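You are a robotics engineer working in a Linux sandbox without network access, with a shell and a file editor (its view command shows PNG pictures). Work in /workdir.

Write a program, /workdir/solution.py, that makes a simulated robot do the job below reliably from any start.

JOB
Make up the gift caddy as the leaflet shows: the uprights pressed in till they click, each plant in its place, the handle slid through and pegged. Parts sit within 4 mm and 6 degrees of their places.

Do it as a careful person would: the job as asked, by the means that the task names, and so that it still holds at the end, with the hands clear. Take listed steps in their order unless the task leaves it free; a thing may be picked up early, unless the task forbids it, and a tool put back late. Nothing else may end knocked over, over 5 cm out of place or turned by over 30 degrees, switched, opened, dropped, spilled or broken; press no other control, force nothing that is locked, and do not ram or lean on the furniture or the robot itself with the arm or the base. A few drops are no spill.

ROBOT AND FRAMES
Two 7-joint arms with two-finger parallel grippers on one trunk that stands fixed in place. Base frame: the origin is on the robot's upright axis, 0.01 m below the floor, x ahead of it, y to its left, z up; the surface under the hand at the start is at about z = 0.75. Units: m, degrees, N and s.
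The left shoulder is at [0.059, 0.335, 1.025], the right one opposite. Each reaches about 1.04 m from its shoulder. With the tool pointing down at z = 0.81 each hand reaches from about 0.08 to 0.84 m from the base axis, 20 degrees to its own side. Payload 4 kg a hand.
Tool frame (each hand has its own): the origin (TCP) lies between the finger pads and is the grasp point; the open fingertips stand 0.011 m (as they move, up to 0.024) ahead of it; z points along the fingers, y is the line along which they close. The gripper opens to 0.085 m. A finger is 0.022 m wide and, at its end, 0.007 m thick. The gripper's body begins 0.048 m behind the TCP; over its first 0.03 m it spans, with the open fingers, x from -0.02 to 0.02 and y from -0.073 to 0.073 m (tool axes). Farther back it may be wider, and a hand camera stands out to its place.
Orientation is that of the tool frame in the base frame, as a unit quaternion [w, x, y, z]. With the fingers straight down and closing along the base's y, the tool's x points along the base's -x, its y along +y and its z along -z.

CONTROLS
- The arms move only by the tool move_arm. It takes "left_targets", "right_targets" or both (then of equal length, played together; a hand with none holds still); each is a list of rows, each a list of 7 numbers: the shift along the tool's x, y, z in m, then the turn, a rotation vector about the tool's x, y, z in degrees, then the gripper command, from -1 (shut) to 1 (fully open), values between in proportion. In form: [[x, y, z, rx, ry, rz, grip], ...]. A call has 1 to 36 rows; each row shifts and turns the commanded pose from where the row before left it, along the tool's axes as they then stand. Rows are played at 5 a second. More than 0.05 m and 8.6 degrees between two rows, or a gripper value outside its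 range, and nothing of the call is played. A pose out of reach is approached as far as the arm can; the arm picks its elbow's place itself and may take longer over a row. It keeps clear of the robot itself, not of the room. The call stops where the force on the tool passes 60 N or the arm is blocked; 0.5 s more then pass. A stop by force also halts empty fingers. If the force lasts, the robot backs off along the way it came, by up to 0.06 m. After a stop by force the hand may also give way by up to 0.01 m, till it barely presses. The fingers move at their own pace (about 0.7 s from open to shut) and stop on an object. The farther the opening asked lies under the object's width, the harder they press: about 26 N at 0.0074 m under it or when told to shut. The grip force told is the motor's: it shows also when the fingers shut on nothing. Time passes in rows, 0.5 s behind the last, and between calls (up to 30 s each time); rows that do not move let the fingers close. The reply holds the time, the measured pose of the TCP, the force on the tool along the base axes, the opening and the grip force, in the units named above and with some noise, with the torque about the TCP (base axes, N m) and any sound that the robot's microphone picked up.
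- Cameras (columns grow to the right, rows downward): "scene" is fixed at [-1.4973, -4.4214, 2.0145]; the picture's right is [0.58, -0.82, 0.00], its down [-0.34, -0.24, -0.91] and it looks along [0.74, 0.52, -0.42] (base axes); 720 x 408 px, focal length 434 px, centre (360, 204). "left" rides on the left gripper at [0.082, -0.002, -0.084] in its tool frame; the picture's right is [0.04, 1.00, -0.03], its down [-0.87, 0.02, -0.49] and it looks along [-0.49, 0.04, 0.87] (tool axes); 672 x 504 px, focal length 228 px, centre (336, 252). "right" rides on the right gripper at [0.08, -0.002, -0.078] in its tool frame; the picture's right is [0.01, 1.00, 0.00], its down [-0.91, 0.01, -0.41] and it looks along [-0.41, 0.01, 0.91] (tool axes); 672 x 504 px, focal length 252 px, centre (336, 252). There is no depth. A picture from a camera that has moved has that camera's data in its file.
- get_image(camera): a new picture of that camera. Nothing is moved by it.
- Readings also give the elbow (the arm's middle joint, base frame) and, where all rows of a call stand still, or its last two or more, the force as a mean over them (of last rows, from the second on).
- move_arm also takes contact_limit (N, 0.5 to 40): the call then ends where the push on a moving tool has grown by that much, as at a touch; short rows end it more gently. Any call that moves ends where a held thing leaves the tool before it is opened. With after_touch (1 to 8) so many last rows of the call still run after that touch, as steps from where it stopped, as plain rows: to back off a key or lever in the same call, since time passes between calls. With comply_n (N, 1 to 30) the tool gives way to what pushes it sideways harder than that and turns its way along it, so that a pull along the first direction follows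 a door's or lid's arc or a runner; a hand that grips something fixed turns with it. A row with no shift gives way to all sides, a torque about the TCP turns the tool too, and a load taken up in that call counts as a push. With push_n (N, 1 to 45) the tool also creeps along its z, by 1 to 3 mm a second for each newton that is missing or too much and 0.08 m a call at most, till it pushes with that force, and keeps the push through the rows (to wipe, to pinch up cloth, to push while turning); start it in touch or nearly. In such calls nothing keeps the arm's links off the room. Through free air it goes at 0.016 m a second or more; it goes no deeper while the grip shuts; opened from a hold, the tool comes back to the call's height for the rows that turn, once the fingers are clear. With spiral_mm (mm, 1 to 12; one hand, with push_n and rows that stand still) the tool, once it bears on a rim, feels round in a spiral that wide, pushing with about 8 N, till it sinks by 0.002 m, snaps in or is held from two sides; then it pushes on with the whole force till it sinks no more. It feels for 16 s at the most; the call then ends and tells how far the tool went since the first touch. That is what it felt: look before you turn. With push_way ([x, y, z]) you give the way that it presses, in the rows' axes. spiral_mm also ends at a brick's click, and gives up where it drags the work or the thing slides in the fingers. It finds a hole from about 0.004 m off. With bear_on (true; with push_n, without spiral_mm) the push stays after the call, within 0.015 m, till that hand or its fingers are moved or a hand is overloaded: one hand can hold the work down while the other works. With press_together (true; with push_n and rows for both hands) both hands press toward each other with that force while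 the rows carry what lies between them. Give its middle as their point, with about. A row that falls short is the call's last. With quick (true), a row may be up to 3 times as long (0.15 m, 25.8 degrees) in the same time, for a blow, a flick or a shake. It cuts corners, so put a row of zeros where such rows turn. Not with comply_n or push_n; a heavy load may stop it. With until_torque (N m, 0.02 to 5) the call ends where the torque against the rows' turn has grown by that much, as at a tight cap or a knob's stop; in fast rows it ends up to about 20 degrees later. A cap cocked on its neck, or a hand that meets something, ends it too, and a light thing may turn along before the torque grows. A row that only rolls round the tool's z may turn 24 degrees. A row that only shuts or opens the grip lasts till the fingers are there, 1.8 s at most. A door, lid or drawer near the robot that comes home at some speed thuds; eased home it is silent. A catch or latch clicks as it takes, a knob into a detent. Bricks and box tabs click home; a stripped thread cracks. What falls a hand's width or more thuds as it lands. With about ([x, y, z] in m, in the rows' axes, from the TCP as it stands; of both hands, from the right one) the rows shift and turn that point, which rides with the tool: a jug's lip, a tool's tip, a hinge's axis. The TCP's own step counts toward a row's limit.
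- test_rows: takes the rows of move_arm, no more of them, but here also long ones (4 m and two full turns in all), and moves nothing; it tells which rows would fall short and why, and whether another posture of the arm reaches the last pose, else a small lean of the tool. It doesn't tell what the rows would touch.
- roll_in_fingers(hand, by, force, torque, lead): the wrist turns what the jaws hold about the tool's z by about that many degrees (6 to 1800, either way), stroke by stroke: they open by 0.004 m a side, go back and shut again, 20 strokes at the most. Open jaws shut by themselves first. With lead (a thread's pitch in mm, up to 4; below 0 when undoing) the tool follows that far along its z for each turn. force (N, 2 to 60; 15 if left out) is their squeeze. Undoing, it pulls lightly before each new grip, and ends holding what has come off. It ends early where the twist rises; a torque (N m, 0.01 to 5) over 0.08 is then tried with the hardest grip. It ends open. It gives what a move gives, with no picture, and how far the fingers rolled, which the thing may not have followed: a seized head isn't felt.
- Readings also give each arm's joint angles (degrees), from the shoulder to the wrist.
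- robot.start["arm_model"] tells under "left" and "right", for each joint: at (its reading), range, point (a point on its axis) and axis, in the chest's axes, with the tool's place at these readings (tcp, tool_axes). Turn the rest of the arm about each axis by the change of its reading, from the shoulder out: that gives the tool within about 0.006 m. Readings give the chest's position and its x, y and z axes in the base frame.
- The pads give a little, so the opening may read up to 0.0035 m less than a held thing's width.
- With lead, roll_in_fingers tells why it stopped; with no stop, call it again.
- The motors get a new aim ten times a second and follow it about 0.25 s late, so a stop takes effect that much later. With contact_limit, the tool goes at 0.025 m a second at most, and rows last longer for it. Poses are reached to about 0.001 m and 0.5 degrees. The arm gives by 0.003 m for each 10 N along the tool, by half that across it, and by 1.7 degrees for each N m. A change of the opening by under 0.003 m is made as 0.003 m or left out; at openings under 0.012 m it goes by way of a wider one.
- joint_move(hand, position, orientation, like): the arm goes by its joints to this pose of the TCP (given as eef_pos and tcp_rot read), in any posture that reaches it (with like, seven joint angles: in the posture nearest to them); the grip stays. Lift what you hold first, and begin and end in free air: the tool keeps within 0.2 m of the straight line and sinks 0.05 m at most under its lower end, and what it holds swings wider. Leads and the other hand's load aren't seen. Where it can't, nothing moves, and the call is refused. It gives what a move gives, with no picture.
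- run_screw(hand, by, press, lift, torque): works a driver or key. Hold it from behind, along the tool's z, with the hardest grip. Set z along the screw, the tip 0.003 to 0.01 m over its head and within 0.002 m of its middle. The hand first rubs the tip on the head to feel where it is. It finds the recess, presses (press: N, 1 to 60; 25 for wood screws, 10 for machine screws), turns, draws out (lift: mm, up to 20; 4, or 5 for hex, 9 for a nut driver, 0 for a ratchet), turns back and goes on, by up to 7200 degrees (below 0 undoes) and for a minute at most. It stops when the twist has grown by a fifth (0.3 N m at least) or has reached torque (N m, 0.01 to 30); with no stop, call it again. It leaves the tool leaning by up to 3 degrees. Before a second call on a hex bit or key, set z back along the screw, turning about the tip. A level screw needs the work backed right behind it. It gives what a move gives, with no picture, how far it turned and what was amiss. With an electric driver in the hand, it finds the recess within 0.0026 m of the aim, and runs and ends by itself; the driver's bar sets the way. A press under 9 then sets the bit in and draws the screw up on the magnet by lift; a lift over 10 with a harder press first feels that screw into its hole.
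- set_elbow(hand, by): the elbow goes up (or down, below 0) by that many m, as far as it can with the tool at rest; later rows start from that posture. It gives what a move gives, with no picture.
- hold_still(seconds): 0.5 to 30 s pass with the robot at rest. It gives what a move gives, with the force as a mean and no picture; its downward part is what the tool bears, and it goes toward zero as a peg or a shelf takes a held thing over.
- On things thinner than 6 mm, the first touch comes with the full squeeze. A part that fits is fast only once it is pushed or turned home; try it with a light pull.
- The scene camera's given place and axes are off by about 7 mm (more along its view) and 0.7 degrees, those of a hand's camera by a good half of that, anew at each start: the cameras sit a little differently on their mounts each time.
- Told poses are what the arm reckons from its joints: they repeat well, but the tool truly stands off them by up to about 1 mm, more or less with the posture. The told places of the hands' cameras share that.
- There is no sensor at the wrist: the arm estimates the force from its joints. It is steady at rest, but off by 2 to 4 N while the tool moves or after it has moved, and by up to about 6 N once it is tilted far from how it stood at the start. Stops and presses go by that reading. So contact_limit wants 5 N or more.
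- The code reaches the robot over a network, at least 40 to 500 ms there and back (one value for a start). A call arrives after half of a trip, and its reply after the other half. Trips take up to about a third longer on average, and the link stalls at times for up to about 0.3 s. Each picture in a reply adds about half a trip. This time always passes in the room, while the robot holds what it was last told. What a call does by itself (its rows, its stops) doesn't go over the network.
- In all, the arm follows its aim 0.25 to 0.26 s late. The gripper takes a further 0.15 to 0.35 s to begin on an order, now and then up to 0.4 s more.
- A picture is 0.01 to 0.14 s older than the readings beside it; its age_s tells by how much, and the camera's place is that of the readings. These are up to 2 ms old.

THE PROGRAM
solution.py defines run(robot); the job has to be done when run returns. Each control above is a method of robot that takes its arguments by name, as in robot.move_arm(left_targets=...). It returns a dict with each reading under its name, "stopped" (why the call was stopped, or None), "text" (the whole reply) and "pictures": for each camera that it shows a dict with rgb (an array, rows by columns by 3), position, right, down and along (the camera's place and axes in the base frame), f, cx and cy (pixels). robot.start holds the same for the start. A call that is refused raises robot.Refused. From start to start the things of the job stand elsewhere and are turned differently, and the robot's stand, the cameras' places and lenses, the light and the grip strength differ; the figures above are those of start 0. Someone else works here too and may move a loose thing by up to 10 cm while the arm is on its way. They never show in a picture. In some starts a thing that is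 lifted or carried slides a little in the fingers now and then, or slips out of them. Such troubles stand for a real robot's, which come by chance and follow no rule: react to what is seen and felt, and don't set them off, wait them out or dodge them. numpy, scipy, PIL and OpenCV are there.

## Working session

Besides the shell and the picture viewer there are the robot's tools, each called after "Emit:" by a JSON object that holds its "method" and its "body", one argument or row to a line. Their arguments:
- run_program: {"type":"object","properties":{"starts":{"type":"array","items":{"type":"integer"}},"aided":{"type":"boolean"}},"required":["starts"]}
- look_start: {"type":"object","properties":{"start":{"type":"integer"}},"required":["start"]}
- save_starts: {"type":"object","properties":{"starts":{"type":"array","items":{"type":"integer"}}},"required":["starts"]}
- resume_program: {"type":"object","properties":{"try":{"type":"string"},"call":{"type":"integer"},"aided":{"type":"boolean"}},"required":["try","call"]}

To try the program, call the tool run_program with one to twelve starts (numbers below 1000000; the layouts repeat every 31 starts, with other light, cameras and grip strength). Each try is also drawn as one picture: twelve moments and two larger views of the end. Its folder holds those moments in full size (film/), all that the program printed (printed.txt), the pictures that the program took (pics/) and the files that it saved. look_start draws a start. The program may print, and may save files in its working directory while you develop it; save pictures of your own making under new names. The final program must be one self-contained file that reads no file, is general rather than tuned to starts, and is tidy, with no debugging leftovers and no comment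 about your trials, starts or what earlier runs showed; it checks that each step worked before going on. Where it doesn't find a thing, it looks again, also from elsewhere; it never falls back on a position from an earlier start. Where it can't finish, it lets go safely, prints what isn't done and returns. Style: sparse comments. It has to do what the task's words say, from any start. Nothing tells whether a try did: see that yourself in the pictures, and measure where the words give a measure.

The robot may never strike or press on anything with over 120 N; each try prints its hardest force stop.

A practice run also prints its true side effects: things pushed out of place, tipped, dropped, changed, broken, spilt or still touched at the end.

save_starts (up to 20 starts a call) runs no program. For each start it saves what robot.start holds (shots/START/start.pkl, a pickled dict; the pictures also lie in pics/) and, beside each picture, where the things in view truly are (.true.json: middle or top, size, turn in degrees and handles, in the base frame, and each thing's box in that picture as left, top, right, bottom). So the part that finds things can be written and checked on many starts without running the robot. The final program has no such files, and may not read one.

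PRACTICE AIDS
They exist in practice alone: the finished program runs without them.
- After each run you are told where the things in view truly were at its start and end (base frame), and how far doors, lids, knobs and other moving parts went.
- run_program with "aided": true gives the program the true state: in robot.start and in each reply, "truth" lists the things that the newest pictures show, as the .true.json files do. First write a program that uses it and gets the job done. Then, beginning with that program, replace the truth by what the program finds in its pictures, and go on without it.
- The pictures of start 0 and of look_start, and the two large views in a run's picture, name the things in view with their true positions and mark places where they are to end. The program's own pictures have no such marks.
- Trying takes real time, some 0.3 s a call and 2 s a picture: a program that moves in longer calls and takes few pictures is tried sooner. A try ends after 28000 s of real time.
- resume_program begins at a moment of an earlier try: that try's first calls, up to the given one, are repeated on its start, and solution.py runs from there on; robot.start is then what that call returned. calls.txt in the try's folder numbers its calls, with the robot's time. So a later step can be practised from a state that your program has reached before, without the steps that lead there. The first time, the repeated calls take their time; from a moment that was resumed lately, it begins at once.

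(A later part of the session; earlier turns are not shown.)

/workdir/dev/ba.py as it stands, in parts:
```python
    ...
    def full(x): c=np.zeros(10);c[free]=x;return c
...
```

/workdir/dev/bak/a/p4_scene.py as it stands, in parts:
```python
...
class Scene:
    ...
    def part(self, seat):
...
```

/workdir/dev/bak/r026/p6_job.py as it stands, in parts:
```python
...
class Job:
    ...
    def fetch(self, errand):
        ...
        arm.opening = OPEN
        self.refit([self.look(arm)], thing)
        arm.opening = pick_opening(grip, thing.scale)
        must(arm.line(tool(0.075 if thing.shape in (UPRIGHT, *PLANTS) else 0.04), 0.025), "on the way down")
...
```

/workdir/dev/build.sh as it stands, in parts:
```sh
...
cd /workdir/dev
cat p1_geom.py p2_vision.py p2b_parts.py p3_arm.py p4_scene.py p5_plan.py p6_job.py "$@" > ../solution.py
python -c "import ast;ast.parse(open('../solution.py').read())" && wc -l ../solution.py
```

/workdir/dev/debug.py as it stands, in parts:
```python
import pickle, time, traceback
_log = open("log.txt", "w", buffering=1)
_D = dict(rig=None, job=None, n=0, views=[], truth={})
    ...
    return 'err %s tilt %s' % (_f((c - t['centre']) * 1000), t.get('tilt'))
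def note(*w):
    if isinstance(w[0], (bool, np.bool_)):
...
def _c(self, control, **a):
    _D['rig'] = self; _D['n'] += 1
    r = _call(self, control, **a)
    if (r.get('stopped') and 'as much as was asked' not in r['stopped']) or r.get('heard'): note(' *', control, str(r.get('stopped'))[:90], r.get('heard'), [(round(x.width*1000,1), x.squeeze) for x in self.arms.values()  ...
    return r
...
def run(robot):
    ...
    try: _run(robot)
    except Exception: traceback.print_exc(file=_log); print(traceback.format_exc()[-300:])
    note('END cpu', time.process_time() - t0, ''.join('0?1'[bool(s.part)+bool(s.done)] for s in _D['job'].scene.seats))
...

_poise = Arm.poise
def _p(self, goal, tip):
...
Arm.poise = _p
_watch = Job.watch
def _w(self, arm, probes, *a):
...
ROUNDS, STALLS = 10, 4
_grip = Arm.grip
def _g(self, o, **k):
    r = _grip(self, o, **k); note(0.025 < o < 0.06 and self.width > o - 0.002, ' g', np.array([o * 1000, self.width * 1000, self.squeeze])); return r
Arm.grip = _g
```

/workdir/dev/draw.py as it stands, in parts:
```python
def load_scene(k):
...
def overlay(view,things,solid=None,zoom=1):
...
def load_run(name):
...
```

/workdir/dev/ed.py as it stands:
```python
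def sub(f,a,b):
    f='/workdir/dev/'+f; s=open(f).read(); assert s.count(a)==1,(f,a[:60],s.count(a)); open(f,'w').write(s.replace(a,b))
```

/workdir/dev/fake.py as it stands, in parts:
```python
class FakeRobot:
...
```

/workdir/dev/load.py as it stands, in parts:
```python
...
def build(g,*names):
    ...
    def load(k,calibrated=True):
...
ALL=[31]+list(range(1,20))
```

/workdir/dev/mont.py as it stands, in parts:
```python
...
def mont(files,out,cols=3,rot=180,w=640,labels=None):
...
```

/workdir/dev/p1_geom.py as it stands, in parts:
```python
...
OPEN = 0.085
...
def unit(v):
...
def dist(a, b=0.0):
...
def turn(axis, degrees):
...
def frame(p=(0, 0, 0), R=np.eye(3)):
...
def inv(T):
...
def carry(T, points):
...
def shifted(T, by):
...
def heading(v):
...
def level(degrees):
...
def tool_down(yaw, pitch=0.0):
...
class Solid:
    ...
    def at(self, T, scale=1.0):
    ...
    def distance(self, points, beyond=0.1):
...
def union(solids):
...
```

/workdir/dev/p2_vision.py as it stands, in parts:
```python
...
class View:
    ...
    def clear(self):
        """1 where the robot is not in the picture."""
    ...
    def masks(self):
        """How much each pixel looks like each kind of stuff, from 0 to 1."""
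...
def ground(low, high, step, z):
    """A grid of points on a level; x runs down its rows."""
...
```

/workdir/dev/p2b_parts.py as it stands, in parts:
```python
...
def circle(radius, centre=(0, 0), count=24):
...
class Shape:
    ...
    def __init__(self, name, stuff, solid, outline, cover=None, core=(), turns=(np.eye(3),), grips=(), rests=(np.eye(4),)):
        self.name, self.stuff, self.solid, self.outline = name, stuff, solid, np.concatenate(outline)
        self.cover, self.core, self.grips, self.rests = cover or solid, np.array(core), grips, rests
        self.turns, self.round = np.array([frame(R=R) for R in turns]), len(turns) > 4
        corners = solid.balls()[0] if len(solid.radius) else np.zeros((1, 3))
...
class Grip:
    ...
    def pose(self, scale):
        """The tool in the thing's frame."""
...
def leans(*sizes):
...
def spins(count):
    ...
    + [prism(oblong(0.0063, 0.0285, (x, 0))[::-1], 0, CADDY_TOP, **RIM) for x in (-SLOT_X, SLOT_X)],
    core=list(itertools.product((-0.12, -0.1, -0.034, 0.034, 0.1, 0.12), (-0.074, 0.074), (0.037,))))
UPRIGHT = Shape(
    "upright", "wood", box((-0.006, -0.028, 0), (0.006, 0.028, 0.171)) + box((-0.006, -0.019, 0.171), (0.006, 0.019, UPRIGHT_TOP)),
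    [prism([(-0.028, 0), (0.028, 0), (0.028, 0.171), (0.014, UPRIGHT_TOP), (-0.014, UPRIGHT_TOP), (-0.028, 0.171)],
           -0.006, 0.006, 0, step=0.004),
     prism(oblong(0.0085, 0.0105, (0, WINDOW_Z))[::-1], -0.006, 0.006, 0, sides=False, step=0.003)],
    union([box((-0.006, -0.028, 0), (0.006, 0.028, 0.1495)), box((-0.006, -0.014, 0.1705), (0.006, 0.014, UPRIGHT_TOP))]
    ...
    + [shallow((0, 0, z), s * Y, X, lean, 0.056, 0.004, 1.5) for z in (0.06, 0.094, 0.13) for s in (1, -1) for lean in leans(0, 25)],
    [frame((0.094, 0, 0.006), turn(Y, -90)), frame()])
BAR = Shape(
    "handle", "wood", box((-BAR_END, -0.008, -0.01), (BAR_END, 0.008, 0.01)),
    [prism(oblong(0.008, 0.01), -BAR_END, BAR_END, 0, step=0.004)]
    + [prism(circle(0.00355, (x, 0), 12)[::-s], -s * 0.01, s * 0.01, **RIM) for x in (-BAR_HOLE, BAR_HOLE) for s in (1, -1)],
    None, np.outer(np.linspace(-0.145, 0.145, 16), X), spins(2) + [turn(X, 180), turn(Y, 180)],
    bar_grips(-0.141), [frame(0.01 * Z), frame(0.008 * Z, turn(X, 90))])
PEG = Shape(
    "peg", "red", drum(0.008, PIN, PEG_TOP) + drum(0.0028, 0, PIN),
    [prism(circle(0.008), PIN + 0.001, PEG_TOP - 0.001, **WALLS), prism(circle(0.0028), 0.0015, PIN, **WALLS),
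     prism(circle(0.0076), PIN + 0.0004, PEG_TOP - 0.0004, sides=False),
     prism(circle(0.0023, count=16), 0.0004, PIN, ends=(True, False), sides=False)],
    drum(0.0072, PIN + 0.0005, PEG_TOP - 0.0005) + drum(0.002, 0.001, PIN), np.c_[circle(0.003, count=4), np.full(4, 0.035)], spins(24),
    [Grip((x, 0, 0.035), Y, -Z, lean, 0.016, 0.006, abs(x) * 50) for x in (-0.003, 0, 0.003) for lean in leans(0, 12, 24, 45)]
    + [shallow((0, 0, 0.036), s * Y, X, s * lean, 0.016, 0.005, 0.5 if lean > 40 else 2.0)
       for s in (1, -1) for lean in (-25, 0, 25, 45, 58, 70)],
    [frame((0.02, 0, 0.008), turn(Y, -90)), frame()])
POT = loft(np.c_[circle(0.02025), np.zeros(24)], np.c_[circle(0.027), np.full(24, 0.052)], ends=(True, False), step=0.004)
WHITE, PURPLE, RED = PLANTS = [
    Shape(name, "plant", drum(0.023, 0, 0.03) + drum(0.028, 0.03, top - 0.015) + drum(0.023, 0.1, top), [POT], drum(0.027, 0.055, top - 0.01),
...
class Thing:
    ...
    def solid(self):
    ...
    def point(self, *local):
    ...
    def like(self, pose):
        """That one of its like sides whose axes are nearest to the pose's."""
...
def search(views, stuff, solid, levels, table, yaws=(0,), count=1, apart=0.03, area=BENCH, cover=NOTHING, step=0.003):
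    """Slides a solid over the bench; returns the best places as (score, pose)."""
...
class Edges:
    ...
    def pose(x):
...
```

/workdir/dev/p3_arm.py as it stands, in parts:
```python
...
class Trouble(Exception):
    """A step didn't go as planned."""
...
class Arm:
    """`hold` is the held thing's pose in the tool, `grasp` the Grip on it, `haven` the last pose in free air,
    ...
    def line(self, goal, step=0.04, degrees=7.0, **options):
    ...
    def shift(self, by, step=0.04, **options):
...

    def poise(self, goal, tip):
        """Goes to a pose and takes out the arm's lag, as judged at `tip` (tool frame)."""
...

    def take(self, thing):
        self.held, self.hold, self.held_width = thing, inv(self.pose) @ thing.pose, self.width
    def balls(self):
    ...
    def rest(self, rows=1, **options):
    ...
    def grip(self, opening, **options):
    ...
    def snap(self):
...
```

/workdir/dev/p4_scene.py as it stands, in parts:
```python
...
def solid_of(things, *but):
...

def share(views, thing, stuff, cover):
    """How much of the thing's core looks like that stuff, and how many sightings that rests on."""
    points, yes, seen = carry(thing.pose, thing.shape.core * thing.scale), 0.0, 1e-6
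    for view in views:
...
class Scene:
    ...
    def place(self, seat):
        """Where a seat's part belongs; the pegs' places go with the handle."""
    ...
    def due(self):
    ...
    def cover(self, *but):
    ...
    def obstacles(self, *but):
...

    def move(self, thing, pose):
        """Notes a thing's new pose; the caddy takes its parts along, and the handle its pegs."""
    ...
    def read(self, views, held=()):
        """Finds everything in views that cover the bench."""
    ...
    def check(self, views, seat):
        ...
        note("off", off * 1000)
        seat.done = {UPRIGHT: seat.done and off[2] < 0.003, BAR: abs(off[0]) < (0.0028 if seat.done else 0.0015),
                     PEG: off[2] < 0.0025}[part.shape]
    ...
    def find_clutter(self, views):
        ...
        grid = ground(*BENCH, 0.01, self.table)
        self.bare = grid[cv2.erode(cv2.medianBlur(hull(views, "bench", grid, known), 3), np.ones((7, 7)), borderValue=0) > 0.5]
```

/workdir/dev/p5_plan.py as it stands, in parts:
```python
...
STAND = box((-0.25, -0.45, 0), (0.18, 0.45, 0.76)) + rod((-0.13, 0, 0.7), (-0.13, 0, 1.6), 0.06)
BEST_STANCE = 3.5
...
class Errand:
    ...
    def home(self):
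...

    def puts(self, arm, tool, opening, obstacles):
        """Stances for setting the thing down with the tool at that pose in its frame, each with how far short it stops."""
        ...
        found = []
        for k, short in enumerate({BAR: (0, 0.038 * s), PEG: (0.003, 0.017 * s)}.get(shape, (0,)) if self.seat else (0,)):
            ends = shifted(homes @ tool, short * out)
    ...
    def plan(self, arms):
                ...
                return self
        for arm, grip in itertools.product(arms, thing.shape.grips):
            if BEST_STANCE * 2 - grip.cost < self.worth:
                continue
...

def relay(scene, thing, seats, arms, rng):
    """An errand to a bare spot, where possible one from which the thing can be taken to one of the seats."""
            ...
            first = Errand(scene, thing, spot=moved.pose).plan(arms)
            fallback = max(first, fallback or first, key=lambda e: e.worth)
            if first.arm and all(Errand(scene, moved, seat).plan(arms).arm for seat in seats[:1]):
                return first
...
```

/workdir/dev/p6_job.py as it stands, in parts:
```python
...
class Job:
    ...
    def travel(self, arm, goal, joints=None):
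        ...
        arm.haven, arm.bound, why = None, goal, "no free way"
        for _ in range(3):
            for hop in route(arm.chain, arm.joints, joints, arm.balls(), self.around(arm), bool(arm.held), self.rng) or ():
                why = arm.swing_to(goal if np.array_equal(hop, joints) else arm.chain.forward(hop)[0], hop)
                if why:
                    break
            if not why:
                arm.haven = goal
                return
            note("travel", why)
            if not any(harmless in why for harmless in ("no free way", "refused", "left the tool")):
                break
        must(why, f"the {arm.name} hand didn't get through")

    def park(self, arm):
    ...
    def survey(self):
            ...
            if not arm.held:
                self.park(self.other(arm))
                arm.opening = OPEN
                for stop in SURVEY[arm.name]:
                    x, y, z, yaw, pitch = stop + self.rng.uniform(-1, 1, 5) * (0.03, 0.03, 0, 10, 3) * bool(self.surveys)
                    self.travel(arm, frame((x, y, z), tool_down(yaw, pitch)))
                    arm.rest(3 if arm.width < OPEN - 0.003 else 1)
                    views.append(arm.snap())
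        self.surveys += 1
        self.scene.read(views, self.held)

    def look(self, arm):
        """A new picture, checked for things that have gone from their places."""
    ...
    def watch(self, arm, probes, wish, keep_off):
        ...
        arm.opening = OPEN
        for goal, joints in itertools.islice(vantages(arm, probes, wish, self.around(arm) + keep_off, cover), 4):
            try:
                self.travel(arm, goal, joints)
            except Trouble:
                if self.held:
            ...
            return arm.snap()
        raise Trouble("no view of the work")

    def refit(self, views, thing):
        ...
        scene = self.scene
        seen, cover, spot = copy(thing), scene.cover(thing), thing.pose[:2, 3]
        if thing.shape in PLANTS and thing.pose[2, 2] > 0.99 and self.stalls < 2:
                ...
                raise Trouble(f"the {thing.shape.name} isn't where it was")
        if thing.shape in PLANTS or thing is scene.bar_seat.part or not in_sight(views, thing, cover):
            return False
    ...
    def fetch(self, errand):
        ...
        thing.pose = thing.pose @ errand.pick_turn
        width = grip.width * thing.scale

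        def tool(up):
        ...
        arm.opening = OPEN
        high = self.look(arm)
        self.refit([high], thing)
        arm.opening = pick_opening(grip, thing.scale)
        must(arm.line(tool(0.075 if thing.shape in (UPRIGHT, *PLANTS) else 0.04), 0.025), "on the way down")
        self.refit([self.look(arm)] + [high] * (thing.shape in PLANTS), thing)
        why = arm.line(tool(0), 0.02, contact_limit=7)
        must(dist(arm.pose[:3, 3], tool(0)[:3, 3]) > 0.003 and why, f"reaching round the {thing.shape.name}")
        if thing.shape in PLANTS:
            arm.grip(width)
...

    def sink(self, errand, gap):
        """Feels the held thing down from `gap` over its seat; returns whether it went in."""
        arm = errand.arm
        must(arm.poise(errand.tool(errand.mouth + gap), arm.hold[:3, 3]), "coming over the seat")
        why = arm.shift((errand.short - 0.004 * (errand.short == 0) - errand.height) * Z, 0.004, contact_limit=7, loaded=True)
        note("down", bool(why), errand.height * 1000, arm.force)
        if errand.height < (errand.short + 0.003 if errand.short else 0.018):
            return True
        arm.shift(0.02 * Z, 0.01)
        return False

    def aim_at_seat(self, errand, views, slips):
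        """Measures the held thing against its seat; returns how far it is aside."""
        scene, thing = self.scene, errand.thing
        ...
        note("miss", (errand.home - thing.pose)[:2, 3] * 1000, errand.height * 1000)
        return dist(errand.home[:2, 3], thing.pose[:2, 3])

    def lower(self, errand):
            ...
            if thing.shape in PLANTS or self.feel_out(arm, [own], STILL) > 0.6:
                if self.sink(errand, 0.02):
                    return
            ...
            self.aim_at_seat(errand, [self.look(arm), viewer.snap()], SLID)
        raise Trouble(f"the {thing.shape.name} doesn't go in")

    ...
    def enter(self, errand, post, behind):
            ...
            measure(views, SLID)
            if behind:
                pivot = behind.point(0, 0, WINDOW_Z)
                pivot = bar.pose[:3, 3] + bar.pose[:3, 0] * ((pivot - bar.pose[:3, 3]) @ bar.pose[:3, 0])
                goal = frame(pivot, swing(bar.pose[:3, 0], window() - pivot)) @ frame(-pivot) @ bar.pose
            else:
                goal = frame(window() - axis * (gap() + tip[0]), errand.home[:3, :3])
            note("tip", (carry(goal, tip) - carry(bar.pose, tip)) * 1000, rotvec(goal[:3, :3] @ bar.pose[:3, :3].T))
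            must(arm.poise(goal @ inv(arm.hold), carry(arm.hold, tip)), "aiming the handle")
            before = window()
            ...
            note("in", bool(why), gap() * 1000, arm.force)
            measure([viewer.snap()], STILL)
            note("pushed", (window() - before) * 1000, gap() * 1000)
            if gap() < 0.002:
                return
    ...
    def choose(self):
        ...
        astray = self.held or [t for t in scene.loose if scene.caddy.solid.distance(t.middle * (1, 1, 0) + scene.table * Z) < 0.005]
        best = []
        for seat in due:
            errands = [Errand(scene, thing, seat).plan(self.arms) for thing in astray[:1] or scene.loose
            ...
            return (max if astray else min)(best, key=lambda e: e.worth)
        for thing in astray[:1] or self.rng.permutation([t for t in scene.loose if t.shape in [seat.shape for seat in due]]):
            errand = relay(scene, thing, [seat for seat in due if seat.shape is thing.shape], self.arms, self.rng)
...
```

```bash
cd /workdir/dev; python show.py 027_start31 180 290 336 && cp /tmp/m.png /tmp/m1.png; python - <<'E'
from load import *
build(globals(),'p1_geom','p2_vision','p2b_parts','p3_arm','p4_scene','draw')
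from mont import mont
ims=[]
for r,n in (('027_start31',180),('027_start31',290),('027_start3',178)):
    v=load_run(r)[n]; ims+=[overlay(v,v.scene.things)]
for r,n in (('027_start31',180),('027_start31',290),('027_start3',178)):
    v=load_run(r)[n]; ims+=[(np.stack([v.masks['plant'],v.masks['pale'],v.masks['bench']],-1)*255*(.4+.6*v.clear[...,None])).astype(np.uint8)]
mont(ims,'/tmp/m.png',3,w=520,labels=list('abcdef'),rot=0)
E
```

```text
(no output)
```

View /tmp/m.png

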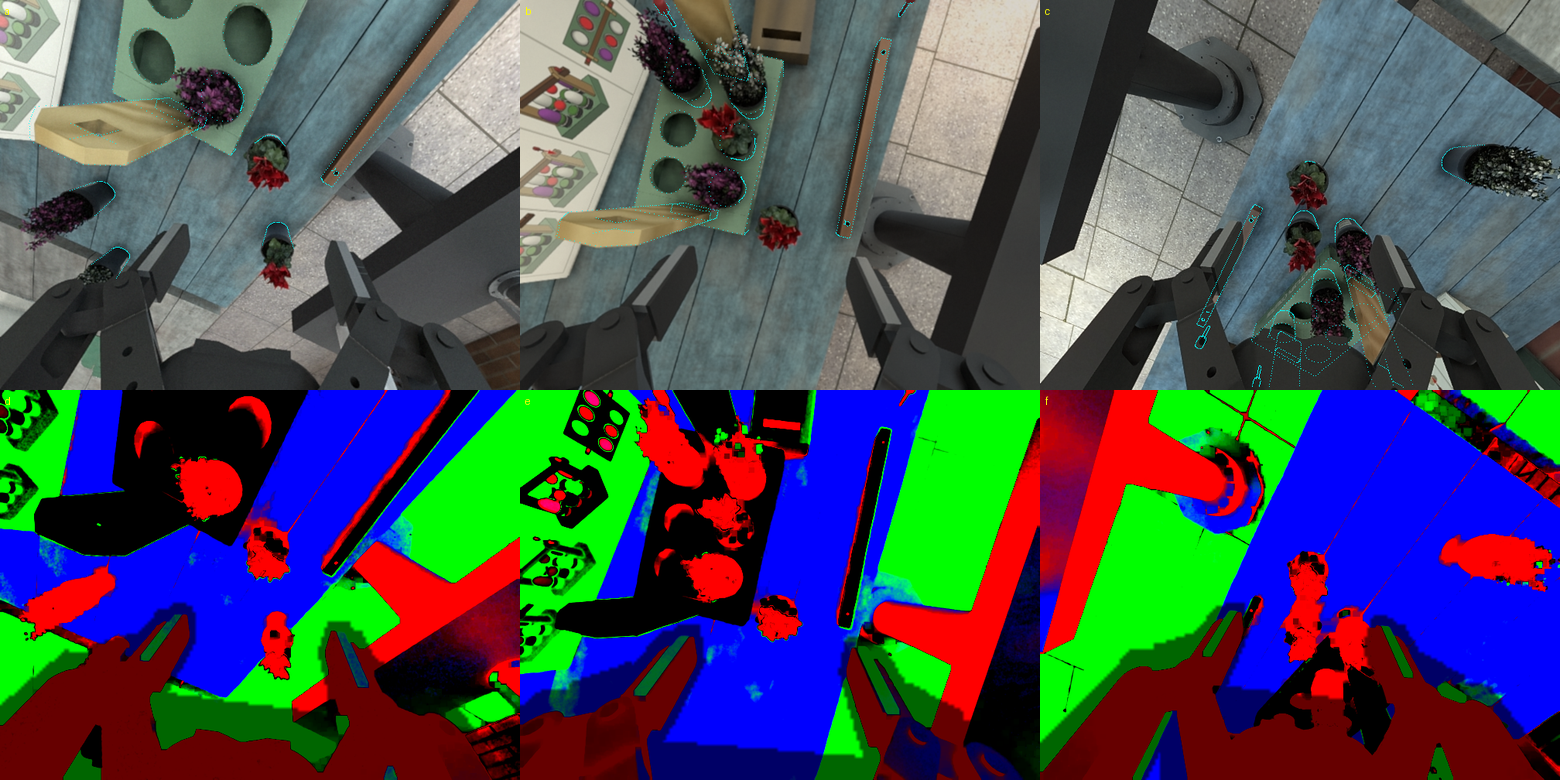

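```bash
cd /workdir/dev; cat > t_plant.py <<'E'
from load import *
build(globals(),'p1_geom','p2_vision','p2b_parts','p3_arm','p4_scene','p5_plan','p6_job','draw')
rng=np.random.default_rng(0); out=[]
core=np.array([(x, y, z) for z, r, n in ((0.002,0.014,8),(0.052, 0.021,16), (0.1, 0.004,4)) for x, y in circle(r, count=n)])
for run in sys.argv[1:]:
    R=load_run(run)
    for n,v in R.items():
        S=v.scene
        if not S.caddy or v.held: continue
        P=[t for t in S.loose if t.shape in PLANTS and dist(t.pose[:2,3],v.tool[:2,3])<.02 and v.tool[2,3]<S.table+.3]
        if not P: continue
        p=copy(P[0]); cover=S.cover(P[0]); p.shape=copy(p.shape); p.shape.core=core; row=[]
        for d in (0,.008,.012,.016,.02,.03,.05):
            w=copy(p); w.pose=shifted(p.pose,d*level(rng.uniform(0,360))); s,seen=share([v],w,'bench',cover); row.append(s*seen)
        out.append(row)
out=np.array(out); print(len(out)); print(np.percentile(out,[0,10,25,50,90,100],axis=0).round(2))
E
python t_plant.py 027_start{1,2,6,9,12,17,3,7,31} 023_start{4,5,8,13}
```

```text
179
[[0.   0.   0.   0.   0.   0.   0.  ]
 [0.   0.   0.   0.   0.04 0.2  0.26]
 [0.   0.   0.01 0.09 0.17 0.34 0.5 ]
 [0.   0.03 0.13 0.22 0.31 0.51 0.76]
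 [0.05 0.16 0.28 0.36 0.46 0.66 0.98]
 [0.11 0.26 0.37 0.43 0.53 0.75 1.  ]]
```

```bash
cd /workdir; python - <<'E'
import pickle,numpy as np,glob,re
O=sum((pickle.load(open(f,'rb')) for f in glob.glob('runs/024_*/out.pkl')),[])
for b in (False,True):
    for m in 'ABCDE':
        a=np.array([o[2:] for o in O if o[0]==m and o[1]==b]); print(b,m,len(a),np.sqrt((a**2).mean(0)).round(2),a.max(0).round(2))
E=[]
for k in (1,2,6,9,12,17):
    for l in open(f'runs/027_start{k}/log.txt'):
        m=re.search(r'poise (\d) \[(\S+) (\S+) (\S+)\]',l)
        if m: E.append([float(x) for x in m.groups()])
E=np.array(E)
for n in (1,2,3,4):
    e=np.hypot(*E[E[:,0]==n,1:3].T); print(n,len(e),np.percentile(e,[50,90,100]).round(2) if len(e) else '')
E
```

```text
False A 13 [0.38 0.43] [0.74 0.65]
False B 13 [0.51 0.48] [0.89 1.04]
False C 13 [0.61 0.67] [0.96 1.03]
False D 13 [0.49 0.49] [0.86 0.96]
False E 13 [0.64 0.72] [1.12 1.  ]
True A 13 [1.11 1.22] [2.13 2.2 ]
True B 13 [0.39 0.84] [0.61 1.67]
True C 13 [0.82 0.7 ] [1.55 1.16]
True D 13 [0.44 0.48] [1.04 0.86]
True E 13 [0.58 0.61] [0.93 1.14]
1 5 [0.22 0.26 0.28]
2 5 [0.2  0.22 0.22]
3 2 [0.16 0.21 0.22]
4 85 [0.67 1.25 1.9 ]
```

```bash
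cd /workdir/dev; cat > /tmp/e.py <<'E'
import sys; sys.path.insert(0,'/workdir/dev')
from ed import sub
def cut(f,a,b,new):
    s=open(f).read(); i=s.index(a); j=s.index(b,i); open(f,'w').write(s[:i]+new+s[j:])
sub('p2b_parts.py','(-0.074, 0.074), (0.037,))))','(-0.074, 0.074), (0.037,))), turns=spins(2))')
sub('p2b_parts.py','WHITE, PURPLE, RED = PLANTS','''POT_RINGS = np.array([(x, y, z) for z, r, n in ((0.002, 0.014, 8), (0.052, 0.021, 16), (0.1, 0.004, 4)) for x, y in circle(r, count=n)])
WHITE, PURPLE, RED = PLANTS''')
sub('p4_scene.py','def share(views, thing, stuff, cover):','def share(views, thing, stuff, cover, core=None):')
sub('p4_scene.py','carry(thing.pose, thing.shape.core * thing.scale), 0.0, 1e-6','carry(thing.pose, (thing.shape.core if core is None else core) * thing.scale), 0.0, 1e-6')
cut('p6_job.py','        seen, cover, spot = copy','        if thing.shape in PLANTS or thing is scene.bar','''        seen, cover = copy(thing), scene.cover(thing)
        if thing.shape in PLANTS and np.prod(share(views, thing, "bench", cover, POT_RINGS)) > 0.16 + 0.05 * self.stalls:
            raise Trouble(f"the {thing.shape.name} isn't where it was")
''')
sub('p6_job.py','''        high = self.look(arm)
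        self.refit([high], thing)
''','''        self.refit([self.look(arm)], thing)
''')
sub('p6_job.py','[self.look(arm)] + [high] * (thing.shape in PLANTS)','[self.look(arm)]')
sub('p4_scene.py','seat.done and off[2] < 0.003','seat.done and off[2] < 0.007')
cut('p3_arm.py','    def poise(','    def take(','''    def close_in(self, goal, tip, way):
        """Comes up to a pose along `way` in stages, taking out the arm's sideways lag at `tip` (tool frame)."""
        why = self.line(shifted(goal, -0.015 * way), 0.02, 4.0)
        for step in (0.006, 0.005, 0.004):
            lag = carry(self.pose, tip) - carry(goal, tip)
            why = why or self.shift(step * way - 0.6 * (lag - way * (lag @ way)), 0.003, loaded=True)
        note("poise", (carry(self.pose, tip) - carry(goal, tip)) * 1000)
        return why

    def feel(self, goal, step):
        """Goes towards a pose till it meets something; a stop after which nothing pushes back doesn't count."""
        way, before = unit(goal[:3, 3] - self.aim[:3, 3]), self.force
        for _ in range(3):
            why = self.shift(way * ((goal - self.aim)[:3, 3] @ way), step, contact_limit=7, loaded=True)
            note("feel", bool(why), (goal - self.pose)[:3, 3] @ way * 1000, self.force - before)
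            if not why or (before - self.force) @ way > 3.5 or (goal - self.pose)[:3, 3] @ way < 0.007:
                return

''')
cut('p6_job.py','    def sink(','    def aim_at_seat','''    def sink(self, errand, gap):
        """Feels the held thing down from `gap` over its seat; returns whether it went in."""
        arm = errand.arm
        must(arm.close_in(errand.tool(errand.mouth + gap), arm.hold[:3, 3], -Z), "coming over the seat")
        arm.feel(shifted(arm.aim, ((errand.short or -0.004) - errand.height) * Z), 0.004)
        note("down", errand.height * 1000)
        if errand.height < errand.short + min(errand.mouth / 4, 0.004 if errand.short else 1) + 0.01 * (not errand.seat):
            return True
        arm.shift((errand.mouth + 0.015 - min(errand.height, errand.mouth)) * Z, 0.01)
        return False

''')
cut('p6_job.py','''        for _ in range(3):
            for _ in range(3 * (thing''','        raise Trouble(f"the {thing.shape.name} doesn\'t go in")','''        for _ in range(3):
            if errand.seat and thing.shape not in PLANTS:
                must(arm.line(errand.tool(errand.mouth + 0.012), 0.02, 4), "coming over the seat")
                self.aim_at_seat(errand, [self.look(arm), viewer.snap()], STILL)
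            if self.sink(errand, 0.004):
                return
            self.aim_at_seat(errand, [self.look(arm), viewer.snap()], SLID)
''')
sub('p6_job.py','if self.sink(errand, 0.02):','if self.sink(errand, 0.018 if thing.shape in PLANTS else 0.008):')
sub('p6_job.py','''"""Measures the held thing against its seat; returns how far it is aside."""''','''"""Measures the held thing against its seat."""''')
sub('p6_job.py','        return dist(errand.home[:2, 3], thing.pose[:2, 3])\n','')
cut('p6_job.py','            must(arm.poise(goal @ inv(arm.hold)','            measure([viewer.snap()], STILL)','''            if behind:
                why = arm.line(goal @ inv(bar.pose) @ arm.aim, 0.02, 4, loaded=True)
            else:
                why = arm.close_in(shifted(goal, (gap() - 0.009) * axis) @ inv(arm.hold), carry(arm.hold, tip), axis)
            must(why, "aiming the handle")
            arm.feel(shifted(arm.aim, bar.pose[:3, 0] * (gap() + 0.002)), 0.003)
''')
sub('p6_job.py','            note("pushed", (window() - before) * 1000, gap() * 1000)\n','            note("in", gap() * 1000)\n')
sub('p6_job.py','''        why = arm.line(tool(0), 0.02, contact_limit=7)
        must(dist(arm.pose[:3, 3], tool(0)[:3, 3]) > 0.003 and why, f"reaching round the {thing.shape.name}")
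''','''        must(arm.line(tool(near - 0.005)), "on the way down")
        arm.feel(tool(0), 0.02)
        must(dist(arm.pose[:3, 3], tool(0)[:3, 3]) > 0.004 and "something is in the way", f"reaching round the {thing.shape.name}")
''')
sub('p6_job.py','tool(0.075 if thing.shape in (UPRIGHT, *PLANTS) else 0.04)','tool(near)')
sub('p6_job.py','        width = grip.width * thing.scale\n','        width, near = grip.width * thing.scale, 0.075 if thing.shape in (UPRIGHT, *PLANTS) else 0.04\n')
# planner
sub('p5_plan.py','''{BAR: (0, 0.038 * s), PEG: (0.003, 0.017 * s)}.get(shape, (0,)) if self.seat''','''{UPRIGHT: (0,), BAR: (0, 0.038 * s), PEG: (0.003, 0.017 * s)}.get(shape, (0, 0.016)) if self.seat''')
sub('p5_plan.py','''            fallback = max(first, fallback or first, key=lambda e: e.worth)
''','''            if not first.plain or thing.pose[2, 3] > scene.table + 0.015:
                fallback = max(first, fallback or first, key=lambda e: e.worth)
''')
cut('debug.py','_poise = Arm.poise','_watch = Job','')
sub('debug.py','''_D['rig'] = self; _D['n'] += 1
''','''_D['rig'] = self; _D['n'] += 1
    if _D['n'] > 1200 or time.time() - _T0 > 2700: raise KeyboardInterrupt
''')
sub('debug.py','_log = open','_T0 = time.time()\n_log = open')
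sub('debug.py','    except Exception: traceback','    except BaseException: traceback')
E
python /tmp/e.py; cat >> ed.py <<'E'
def cut(f,a,b,new):
    f='/workdir/dev/'+f; s=open(f).read(); assert s.count(a)==1,(f,a[:60],s.count(a)); i=s.index(a); j=s.index(b,i); open(f,'w').write(s[:i]+new+s[j:])
E
cat > t_seq.py <<'E'
from load import *
build(globals(),'p1_geom','p2_vision','p2b_parts','p3_arm','p4_scene','p5_plan','p6_job','draw','fake')
cv2.setNumThreads(1)
def shuffle(S,rng):
    for _ in range(2000):
        c=copy(S.caddy); c.pose=frame((rng.uniform(.53,.74),rng.uniform(-.32,0),S.table),turn(Z,rng.uniform(-180,0)))
        P=c.solid.balls()[0]
        if (S.clutter+solid_of(S.loose)).distance(np.r_[P,carry(c.pose,ground((-.12,-.08),(.12,.08),.02,.015)).reshape(-1,3)]).min()>.02 and S.leaflet.solid.distance(P).min()>.03: S.caddy=c; return
for k in ([int(a) for a in sys.argv[1:]] or ALL):
    R=FakeRobot(); J=Job(R); S=J.scene=load_scene(k%100); t0=time.time()
    if k>100: shuffle(S,np.random.default_rng(k))
    S.caddy.pose=S.caddy.like(frame(R=turn(Z,-90))); out=['%d (%.2f %.2f %.0f s%.2f)'%(k,*S.caddy.pose[:2,3],heading(S.caddy.pose[:3,0]),S.scale)]
    for _ in range(18):
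        if not S.due: break
        seat=next((s for s in S.due if s.part),None)
        try: e=Stroke(S,seat.part,seat).plan(J.arms) if seat else J.choose(); must(not e.arm,'x')
        except Trouble:
            s=S.due[0]; out.append(s.shape.name[:3]+'=NONE'); 
            if not s.part: s.part=next(t for t in S.loose if t.shape is s.shape); S.loose.remove(s.part)
            s.part.pose=S.place(s); s.done=True; continue
        th=e.thing; out.append(th.shape.name[0]+e.arm.name[0].upper()+'%d'%abs(e.grip.lean)+'s'*int(e.short>.005)+'~'*(not e.seat)+('/%.1f'%e.worth)*int(e.worth<5))
        th.pose=e.home@frame(-e.short*X*e.sliding)
        if e.seat:
            if not e.seat.part: S.loose.remove(th)
            e.seat.part=th; e.seat.done=not(e.sliding and e.short)
            if th.shape in (PEG,UPRIGHT) and not press_stance(J.arms,th.point(0,0,th.shape.size[2]),S.obstacles(th)+STAND)[0]: out[-1]+='NOPRESS'
    print(*out,'%.0fs'%(time.time()-t0),flush=True)
E
cat par.sh; time ./par.sh t_seq.py
```

```text
#!/bin/bash
export OMP_NUM_THREADS=1 OPENBLAS_NUM_THREADS=1
cd /workdir/dev; python $1 31 1 2 3 4 5 6 7 8 9 > /tmp/a.txt 2>&1 & python $1 10 11 12 13 14 15 16 17 18 19 > /tmp/b.txt 2>&1; wait; cat /tmp/a.txt /tmp/b.txt
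31 (0.67 -0.03 -84 s1.03) uR24 uR12 wL12s/4.4 pL36 rR24s/3.5 wL36 rR0 pL0 hL12 pL24 pR24s 21s
1 (0.61 -0.21 -93 s0.99) uR0 uR0 wR36 pR0 rR0 wL36 pR24 rR0 hL12 pR0 pR0 22s
2 (0.67 -0.26 -19 s1.03) uR24 uR0 pR12 rR0 wR0 pR50 rR24 wR12s hL12/4.8 pR24s/4.8 pR0 23s
3 (0.73 -0.16 -91 s1.05) uR24 uR12 pR36/4.1 rR36/4.4 wR50s/4.0 wL36 pR24 rR0 hR24s/3.7 hR36 pL45s/4.4 pR24s/4.6 24s
4 (0.69 -0.10 -117 s0.99) uR24 uR0 pL50/2.7 wR24 rR12 wL24 rL24 pL24 hR12 pR45s/4.6 pR0 21s
5 (0.53 -0.20 -94 s1.07) uR0 uR0 pR12 wR0 rR0 wL24 rR0 pL0 hL12 pR0 pR0 17s
6 (0.64 -0.19 -46 s1.06) uR12 uR0 rR24 wR12 pR12 wL50 rL36 pR24 hR12 pR12 pR0 21s
7 (0.72 -0.29 -91 s1.03) uR12 uR24 pR24 rR24 wR24 pR50/4.5 rR36 wR24/5.0 hR36s/3.6 hR24 pR24s/4.5 pR45s/4.4 22s
8 (0.57 -0.14 -83 s1.01) uR0 uR0 wR0 rR24 pR12 wL24 rL12 pL12 hR12 pR0 pR0 19s
9 (0.66 -0.12 -86 s1.06) uR12 uR12 pR36 wR24 rR12 wL36 rL24 pL12s/4.8 hL12 pR24s/5.0 pR0 19s
10 (0.69 -0.12 -84 s1.06) uR24 uR12 pL50 rR24 wR24 wL36 rL36 pR36 hL12 pR45s/4.4 pR0 18s
11 (0.55 -0.31 -83 s1.01) uR0 uR0 pR24 wR0 rR0 pR24 wR0 rR12s hL12 pR12 pR12 22s
12 (0.56 -0.30 -164 s0.93) uR12 uR12 wR12 rR0 pR0 wL36 rR12 pR12 hR36s/2.5 hR0 pR0 pR0 26s
13 (0.53 -0.24 -113 s1.02) uR0 uR0 pR24 rR0 wR0 wR0 rR12 pR24 hR36/4.7 pR0 pR0 23s
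14 (0.69 -0.28 -72 s0.95) uR12 uR0 pR24 wR12 rR12 rR36 pR36s wR12 hL24 pR24s/4.7 pR12/4.9 20s
15 (0.66 -0.09 -102 s0.96) uR24 uR12 pL50 rL24 wR24 wL24 rL12 pL12 hR12 pR24s/4.7 pR12/4.0 17s
16 (0.63 -0.14 -102 s1.05) uR12 uR0 rL36 pR12 wR12 wR24 rL12 pL12 hR12 pR24s pR0 18s
17 (0.64 -0.12 -177 s0.98) uR24 uR12 wR12 rR12 pR0 pL24 rL12 wL0 hL12/4.6 pR24s/4.8 pR0 20s
18 (0.61 -0.17 -78 s0.96) uR0 uR0 rR12 wR0 pR0 pL12 rR36 wR12 hL12 pR0 pR0 22s
19 (0.73 -0.13 -65 s0.97) uR24 uR24 wR36/4.1 rR24/4.6 pR24/4.4 wL36 rL24 pR24 hL12 pR45s/4.0 pL45s/4.6 23s
real	3m30.393s
user	6m55.601s
sys	0m0.433s
```

```bash
cd /workdir/dev; export OMP_NUM_THREADS=1 OPENBLAS_NUM_THREADS=1; python t_seq.py $(seq 101 119) $(seq 301 304) > /tmp/a.txt 2>&1 & python t_seq.py $(seq 201 219) $(seq 305 308) > /tmp/b.txt 2>&1; wait; cat /tmp/a.txt /tmp/b.txt | grep "NO\|~\|/[0-2]\.\|Error"; cat /tmp/a.txt /tmp/b.txt | wc -l
```

```text
Still running in the background as job /tmp/bash_jobs.1000/1a5937bbde98 (pid 31350).
```

```bash
cat /tmp/bash_jobs.1000/1a5937bbde98/stdout
```

```text
103 (0.72 -0.19 -87 s1.05) uR24 uR12 pR36/4.8 wR50 red=NONE wR50 pR24 rR0 hL36/4.6 pR24s/4.4 pR24s/3.5 105s
115 (0.68 -0.13 -82 s0.96) uR12 uR12 pL50 rR24 wR24 pL24 rL24s/3.8 wL36s/4.9 hL12 pR45s/4.6 peg=NONE 41s
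119 (0.74 -0.09 -55 s0.97) uR24 uR12 wR50/2.7 rR36/2.8 pL50s/4.3 wR24 rR24 pR12 hL12 pR45s/3.4 pR45s/4.5 22s
207 (0.73 -0.23 -168 s1.03) uR12 uR25/4.5 wR24 pR0 rR12 pL50 wR24 rR36~ rR12s hR24s/4.1 hR12 pR45s/4.2 pR0 23s
46
```

```bash
cd /workdir/dev; cat > /tmp/e.py <<'E'
import sys; sys.path.insert(0,'/workdir/dev')
from ed import *
sub('p2b_parts.py','for lean in leans(0, 12, 24, 45)]','for lean in leans(0, 12, 24, 35, 45, 58)]')
sub('p5_plan.py','def relay(','''def leeway(scene, seat, arms):
    """How well a seat could still be reached if the others of its step were filled first."""
    s, best = scene.scale, -np.inf
    obstacles = scene.obstacles() + STAND + union(o.shape.solid.at(scene.place(o), s) for o in scene.due if o is not seat)
    errand = Errand(scene, Thing(seat.shape, frame(), s), seat)
    for grip, arm in itertools.product(seat.shape.grips, arms):
        if BEST_STANCE - grip.cost > best:
            best = (errand.puts(arm, grip.pose(s), put_opening(grip, s), obstacles)[2] - grip.cost).max(initial=best)
    return best


def relay(''')
sub('p5_plan.py','for arm, grip in itertools.product(arms, thing.shape.grips):','for grip, arm in itertools.product(thing.shape.grips, arms):')
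sub('p2b_parts.py','''self.cover, self.core, self.grips, self.rests = cover or solid, np.array(core), grips, rests
''','''self.cover, self.core, self.rests = cover or solid, np.array(core), rests
        self.grips = sorted(grips, key=lambda grip: grip.cost)
''')
cut('p6_job.py','        best = []\n','        for thing in astray[:1] or self.rng','''        for seat in sorted(due, key=lambda seat: len(due) > 1 and leeway(scene, seat, self.arms)):
            errands = [Errand(scene, thing, seat).plan(self.arms) for thing in astray[:1] or scene.loose
                       if thing.shape is seat.shape and not seat.part and (self.stalls < 3 or not self.held)]
            if any(errand.arm for errand in errands):
                return max(errands, key=lambda errand: errand.worth)
''')
E
python /tmp/e.py; export OMP_NUM_THREADS=1 OPENBLAS_NUM_THREADS=1; python t_seq.py 103 119 31 2 3 4 > /tmp/a.txt 2>&1 & python t_seq.py 115 207 6 7 14 19 > /tmp/b.txt 2>&1; wait; cat /tmp/a.txt /tmp/b.txt
```

```text
103 (0.72 -0.19 -87 s1.05) uR24 uR12 rR24 pR24/4.8 wR50s/4.1 pR24 rR0 wL50s/4.2 hL36/4.6 pR24s/4.4 pR24s/3.5 18s
119 (0.74 -0.09 -55 s0.97) uR24 uR12 wR50/2.7 rR36/2.8 pL50s/4.3 rR24 wR24s pR12 hL12 pL58s/3.5 pR35s/4.5 21s
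31 (0.67 -0.03 -84 s1.03) uR24 uR12 rR24 wL12s/4.4 pL36 pL0 rR12 wL12 hL12 pR24s pL24 18s
2 (0.67 -0.26 -19 s1.03) uR24 uR0 pR12 wR0 rR0 wR12 rR24 pR36s/3.4 hL12/4.8 pR24s/4.8 pR0 15s
3 (0.73 -0.16 -91 s1.05) uR24 uR12 rR24 pR50s/3.1 wR50s/4.0 rR12 pR24 wR36s/4.4 hR24s/3.7 hR36 pL45s/4.4 pR24s/4.6 21s
4 (0.69 -0.10 -117 s0.99) uR24 uR0 wR24 pL50/2.7 rR12 rL12 pL24 wL24s/4.9 hR12 pR35s/4.8 pR0 17s
115 (0.68 -0.13 -82 s0.96) uR12 uR12 pL50 rR24 wR24 rL24 wL36s/4.9 pR50s/4.5 hL12 pR35s/4.8 peg=NONE 47s
207 (0.73 -0.23 -168 s1.03) uR12 uR25/4.5 wR24 rR12 pR0 rL36 pR50s/3.9 wL12~ wR0 hR24s/4.1 hR12 pR35s/4.6 pR0 16s
6 (0.64 -0.19 -46 s1.06) uR12 uR0 pR12 wR12 rR24s/4.9 wL50 rL36 pR24 hR12 pR12 pR0 15s
7 (0.72 -0.29 -91 s1.03) uR12 uR24 rR12 wR24 pR24 wR36 rR36 pR50s/4.6 hR36s/3.6 hR24 pR24s/4.5 pR45s/4.4 17s
14 (0.69 -0.28 -72 s0.95) uR12 uR0 wR12 pR24 rR12 rR36 wR12 pR36s hL24 pR24s/4.7 pR12/4.9 14s
19 (0.73 -0.13 -65 s0.97) uR24 uR24 rR24 wR24/3.9 pR24/4.4 rL24 wL36s/4.6 pR24 hL12 pR45s/4.0 pL45s/4.6 19s
```

```bash
cd /workdir/dev; cat > /tmp/e.py <<'E'
import sys; sys.path.insert(0,'/workdir/dev')
from ed import *
cut('p5_plan.py','def leeway(','def relay(','''def best_order(scene, arms):
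    """The seats whose turn it is, in the order that leaves the hands the most room."""
    @lru_cache(None)
    def leeway(seat, filled):
        s, best = scene.scale, -np.inf
        obstacles = scene.obstacles() + STAND + union(other.shape.solid.at(scene.place(other), s) for other in filled)
        errand = Errand(scene, Thing(seat.shape, frame(), s), seat)
        for grip, arm in itertools.product(seat.shape.grips, arms):
            if BEST_STANCE - grip.cost > best:
                best = (errand.puts(arm, grip.pose(s), put_opening(grip, s), obstacles)[2] - grip.cost).max(initial=best)
        return round(best, 1)

    orders = itertools.permutations(sorted(scene.due, key=lambda seat: -scene.place(seat)[0, 3]))
    return max(orders, key=lambda seats: sorted(leeway(seat, frozenset(seats[:k])) for k, seat in enumerate(seats)))


''')
sub('p6_job.py','sorted(due, key=lambda seat: len(due) > 1 and leeway(scene, seat, self.arms))','best_order(scene, self.arms)')
E
python /tmp/e.py; export OMP_NUM_THREADS=1 OPENBLAS_NUM_THREADS=1; python t_seq.py 103 31 2 3 4 > /tmp/a.txt 2>&1 & python - <<'E'
import sys; sys.argv=['x','x']
exec(open('t_seq.py').read().split('for k in (')[0])
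for k in ALL+[115]:
    S=load_scene(k%100)
    if k>100: shuffle(S,np.random.default_rng(k))
    S.caddy.pose=S.caddy.like(frame(R=turn(Z,-90)))
    print(k,*[(carry(inv(S.caddy.pose),p.middle)[:2]*1000).round().astype(int).tolist()+[int(S.clutter.distance(p.middle)*1000)] for p in S.loose if p.shape is PEG and S.caddy.solid.distance(p.middle)<.08],'leaf %d'%(1000*S.leaflet.solid.distance(S.caddy.solid.balls()[0],.3).min()),end='; ')
E
wait; cat /tmp/a.txt
```

```text
31 [179, 115, 100] leaf 42; 1 [100, -113, 100] leaf 134; 2 [-24, -118, 67] [40, -141, 98] leaf 47; 3 leaf 81; 4 leaf 20; 5 leaf 95; 6 leaf 81; 7 leaf 115; 8 [117, 128, 100] [196, 88, 100] leaf 114; 9 leaf 154; 10 leaf 36; 11 leaf 100; 12 [81, 133, 62] leaf 87; 13 leaf 107; 14 leaf 74; 15 [7, 133, 100] leaf 103; 16 [122, 142, 100] leaf 108; 17 leaf 34; 18 leaf 48; 19 leaf 64; 115 [15, 110, 100] leaf 127; 103 (0.72 -0.19 -87 s1.05) uR12 uR24 wR50 rR24 pR24/4.8 rR0 wL50s/4.2 pR24 hL36/4.6 pR24s/4.4 pR24s/3.5 31s
31 (0.67 -0.03 -84 s1.03) uR12 uR24 wL12s/4.4 rR24 pL36 wL36 pL0 rR0 hL12 pR24s pL24 30s
2 (0.67 -0.26 -19 s1.03) uR24 uR0 rR0 pR12 wR0 wR12 pR50 rR24s/4.5 hL12/4.8 pR24s/4.8 pR0 23s
3 (0.73 -0.16 -91 s1.05) uR24 uR12 pR36/4.1 rR36/4.4 wR50s/4.0 rR12 pR24 wR36s/4.4 hR24s/3.7 hR36 pL45s/4.4 pR24s/4.6 37s
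4 (0.69 -0.10 -117 s0.99) uR24 uR0 wR24 rR12 pL50s/2.1 pL24 rL36 wL24s/4.9 hR12 pR35s/4.8 pR0 28s
```

```bash
cd /workdir/dev; cat > /tmp/e.py <<'E'
import sys; sys.path.insert(0,'/workdir/dev')
from ed import *
sub('p5_plan.py','    def puts(self,','''    def picks(self, arm, grip, obstacles):
        thing = self.thing
        poses = thing.pose @ thing.shape.turns @ grip.pose(thing.scale)
        ways = np.stack([raised(poses, self.pick_lift), raised(poses, 0.05), poses], 1)
        way, joints, worth = stances(arm, ways, pick_opening(grip, thing.scale), obstacles)
        return way, joints, worth - 3 * np.abs(poses[way, 2, 1])

    def puts(self,''')
cut('p5_plan.py','            if BEST_STANCE * 2 - grip.cost','        return self\n\n\nclass Stroke','''            if 2 * BEST_STANCE - grip.cost > self.worth:
                picks = self.picks(arm, grip, obstacles)
                if len(picks[0]):
                    self.pair(arm, grip, grip.pose(thing.scale), picks, obstacles)
''')
sub('p5_plan.py','union(other.shape.solid.at(scene.place(other), s) for other in filled)','scene.filling(filled)')
sub('p4_scene.py','    def move(self,','''    def filling(self, seats):
        return union(seat.shape.solid.at(self.place(seat), self.scale) for seat in seats)

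    def move(self,''')
sub('p5_plan.py','def relay(','''def hemmed_in(scene, thing, arms):
    """Whether a loose thing would be hard to take once the caddy is full."""
    errand, obstacles = Errand(scene, thing), scene.obstacles(*scene.loose) + STAND + scene.filling(scene.seats)
    return not any((errand.picks(arm, grip, obstacles)[2] > 1).any() for grip, arm in itertools.product(thing.shape.grips, arms))


def relay(''')
sub('p6_job.py','        for seat in best_order(','''        for thing in scene.loose if not scene.fitted and not astray else ():
            errand = hemmed_in(scene, thing, self.arms) and relay(scene, thing, [], self.arms, self.rng)
            if errand and errand.arm:
                return errand
        for seat in best_order(''')
sub('p2b_parts.py','[frame((0.02, 0, 0.008), turn(Y, -90)), frame()]','[frame(), frame((0.02, 0, 0.008), turn(Y, -90))]')
sub('p2b_parts.py','[frame((0.094, 0, 0.006), turn(Y, -90)), frame()]','[frame(), frame((0.094, 0, 0.006), turn(Y, -90))]')
sub('p4_scene.py','np.ones((7, 7)), borderValue=0','np.ones((9, 9)), borderValue=0')
sub('p6_job.py','''                    self.travel(arm, frame((x, y, z), tool_down(yaw, pitch)))
                    arm.rest(3 if arm.width < OPEN - 0.003 else 1)
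                    views.append(arm.snap())
''','''                    with suppress(NoWay):
                        views.append(self.look_from(arm, frame((x, y, z), tool_down(yaw, pitch))))
''')
sub('p6_job.py','''                self.park(self.other(arm))
                arm.opening = OPEN
                for stop''','''                self.park(self.other(arm))
                for stop''')
sub('p6_job.py','    def look(self, arm):','''    def look_from(self, arm, goal, joints=None):
        self.travel(arm, goal, joints)
        arm.opening = OPEN
        arm.rest(3 if arm.width < OPEN - 0.003 else 1)
        return arm.snap()

    def look(self, arm):''')
cut('p6_job.py','''        arm.opening = OPEN
        for goal, joints in itertools.islice''','        raise Trouble("no view','''        for goal, joints in itertools.islice(vantages(arm, probes, wish, self.around(arm) + keep_off, cover), 4):
            with suppress(NoWay):
                return self.look_from(arm, goal, joints)
''')
sub('p6_job.py','''            if not any(harmless in why for harmless in ("no free way", "refused", "left the tool")):
                break
        must(why, f"the {arm.name} hand didn't get through")
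''','''            if not any(harmless in why for harmless in ("no free way", "refused", "left the tool")):
                raise Trouble(f"the {arm.name} hand didn't get through: {why}")
        raise NoWay(f"no way for the {arm.name} hand")
''')
sub('p3_arm.py','def note(','''class NoWay(Trouble):
    """No free way to a pose was found."""


def note(''')
cut('debug.py','_grip = Arm.grip','Arm.grip = _g','#')
E
python /tmp/e.py; ./build.sh debug.py; export OMP_NUM_THREADS=1 OPENBLAS_NUM_THREADS=1; python t_seq.py 115 > /tmp/a.txt 2>&1 & python t_seq.py 15; wait; cat /tmp/a.txt
```

```text
2107 ../solution.py
15 (0.66 -0.09 -102 s0.96) uR24 uR12 wR24 rR24 pL50s/4.7 pL12 rL12s/4.6 wL24s hR12 pR35s/4.7 pR12/4.0 26s
115 (0.68 -0.13 -82 s0.96) pR24~ uR12 uR12 pL50 rR24 wR24 wR36 rL24 pR50s/4.5 hL12 pR0 pL35s 30s
```

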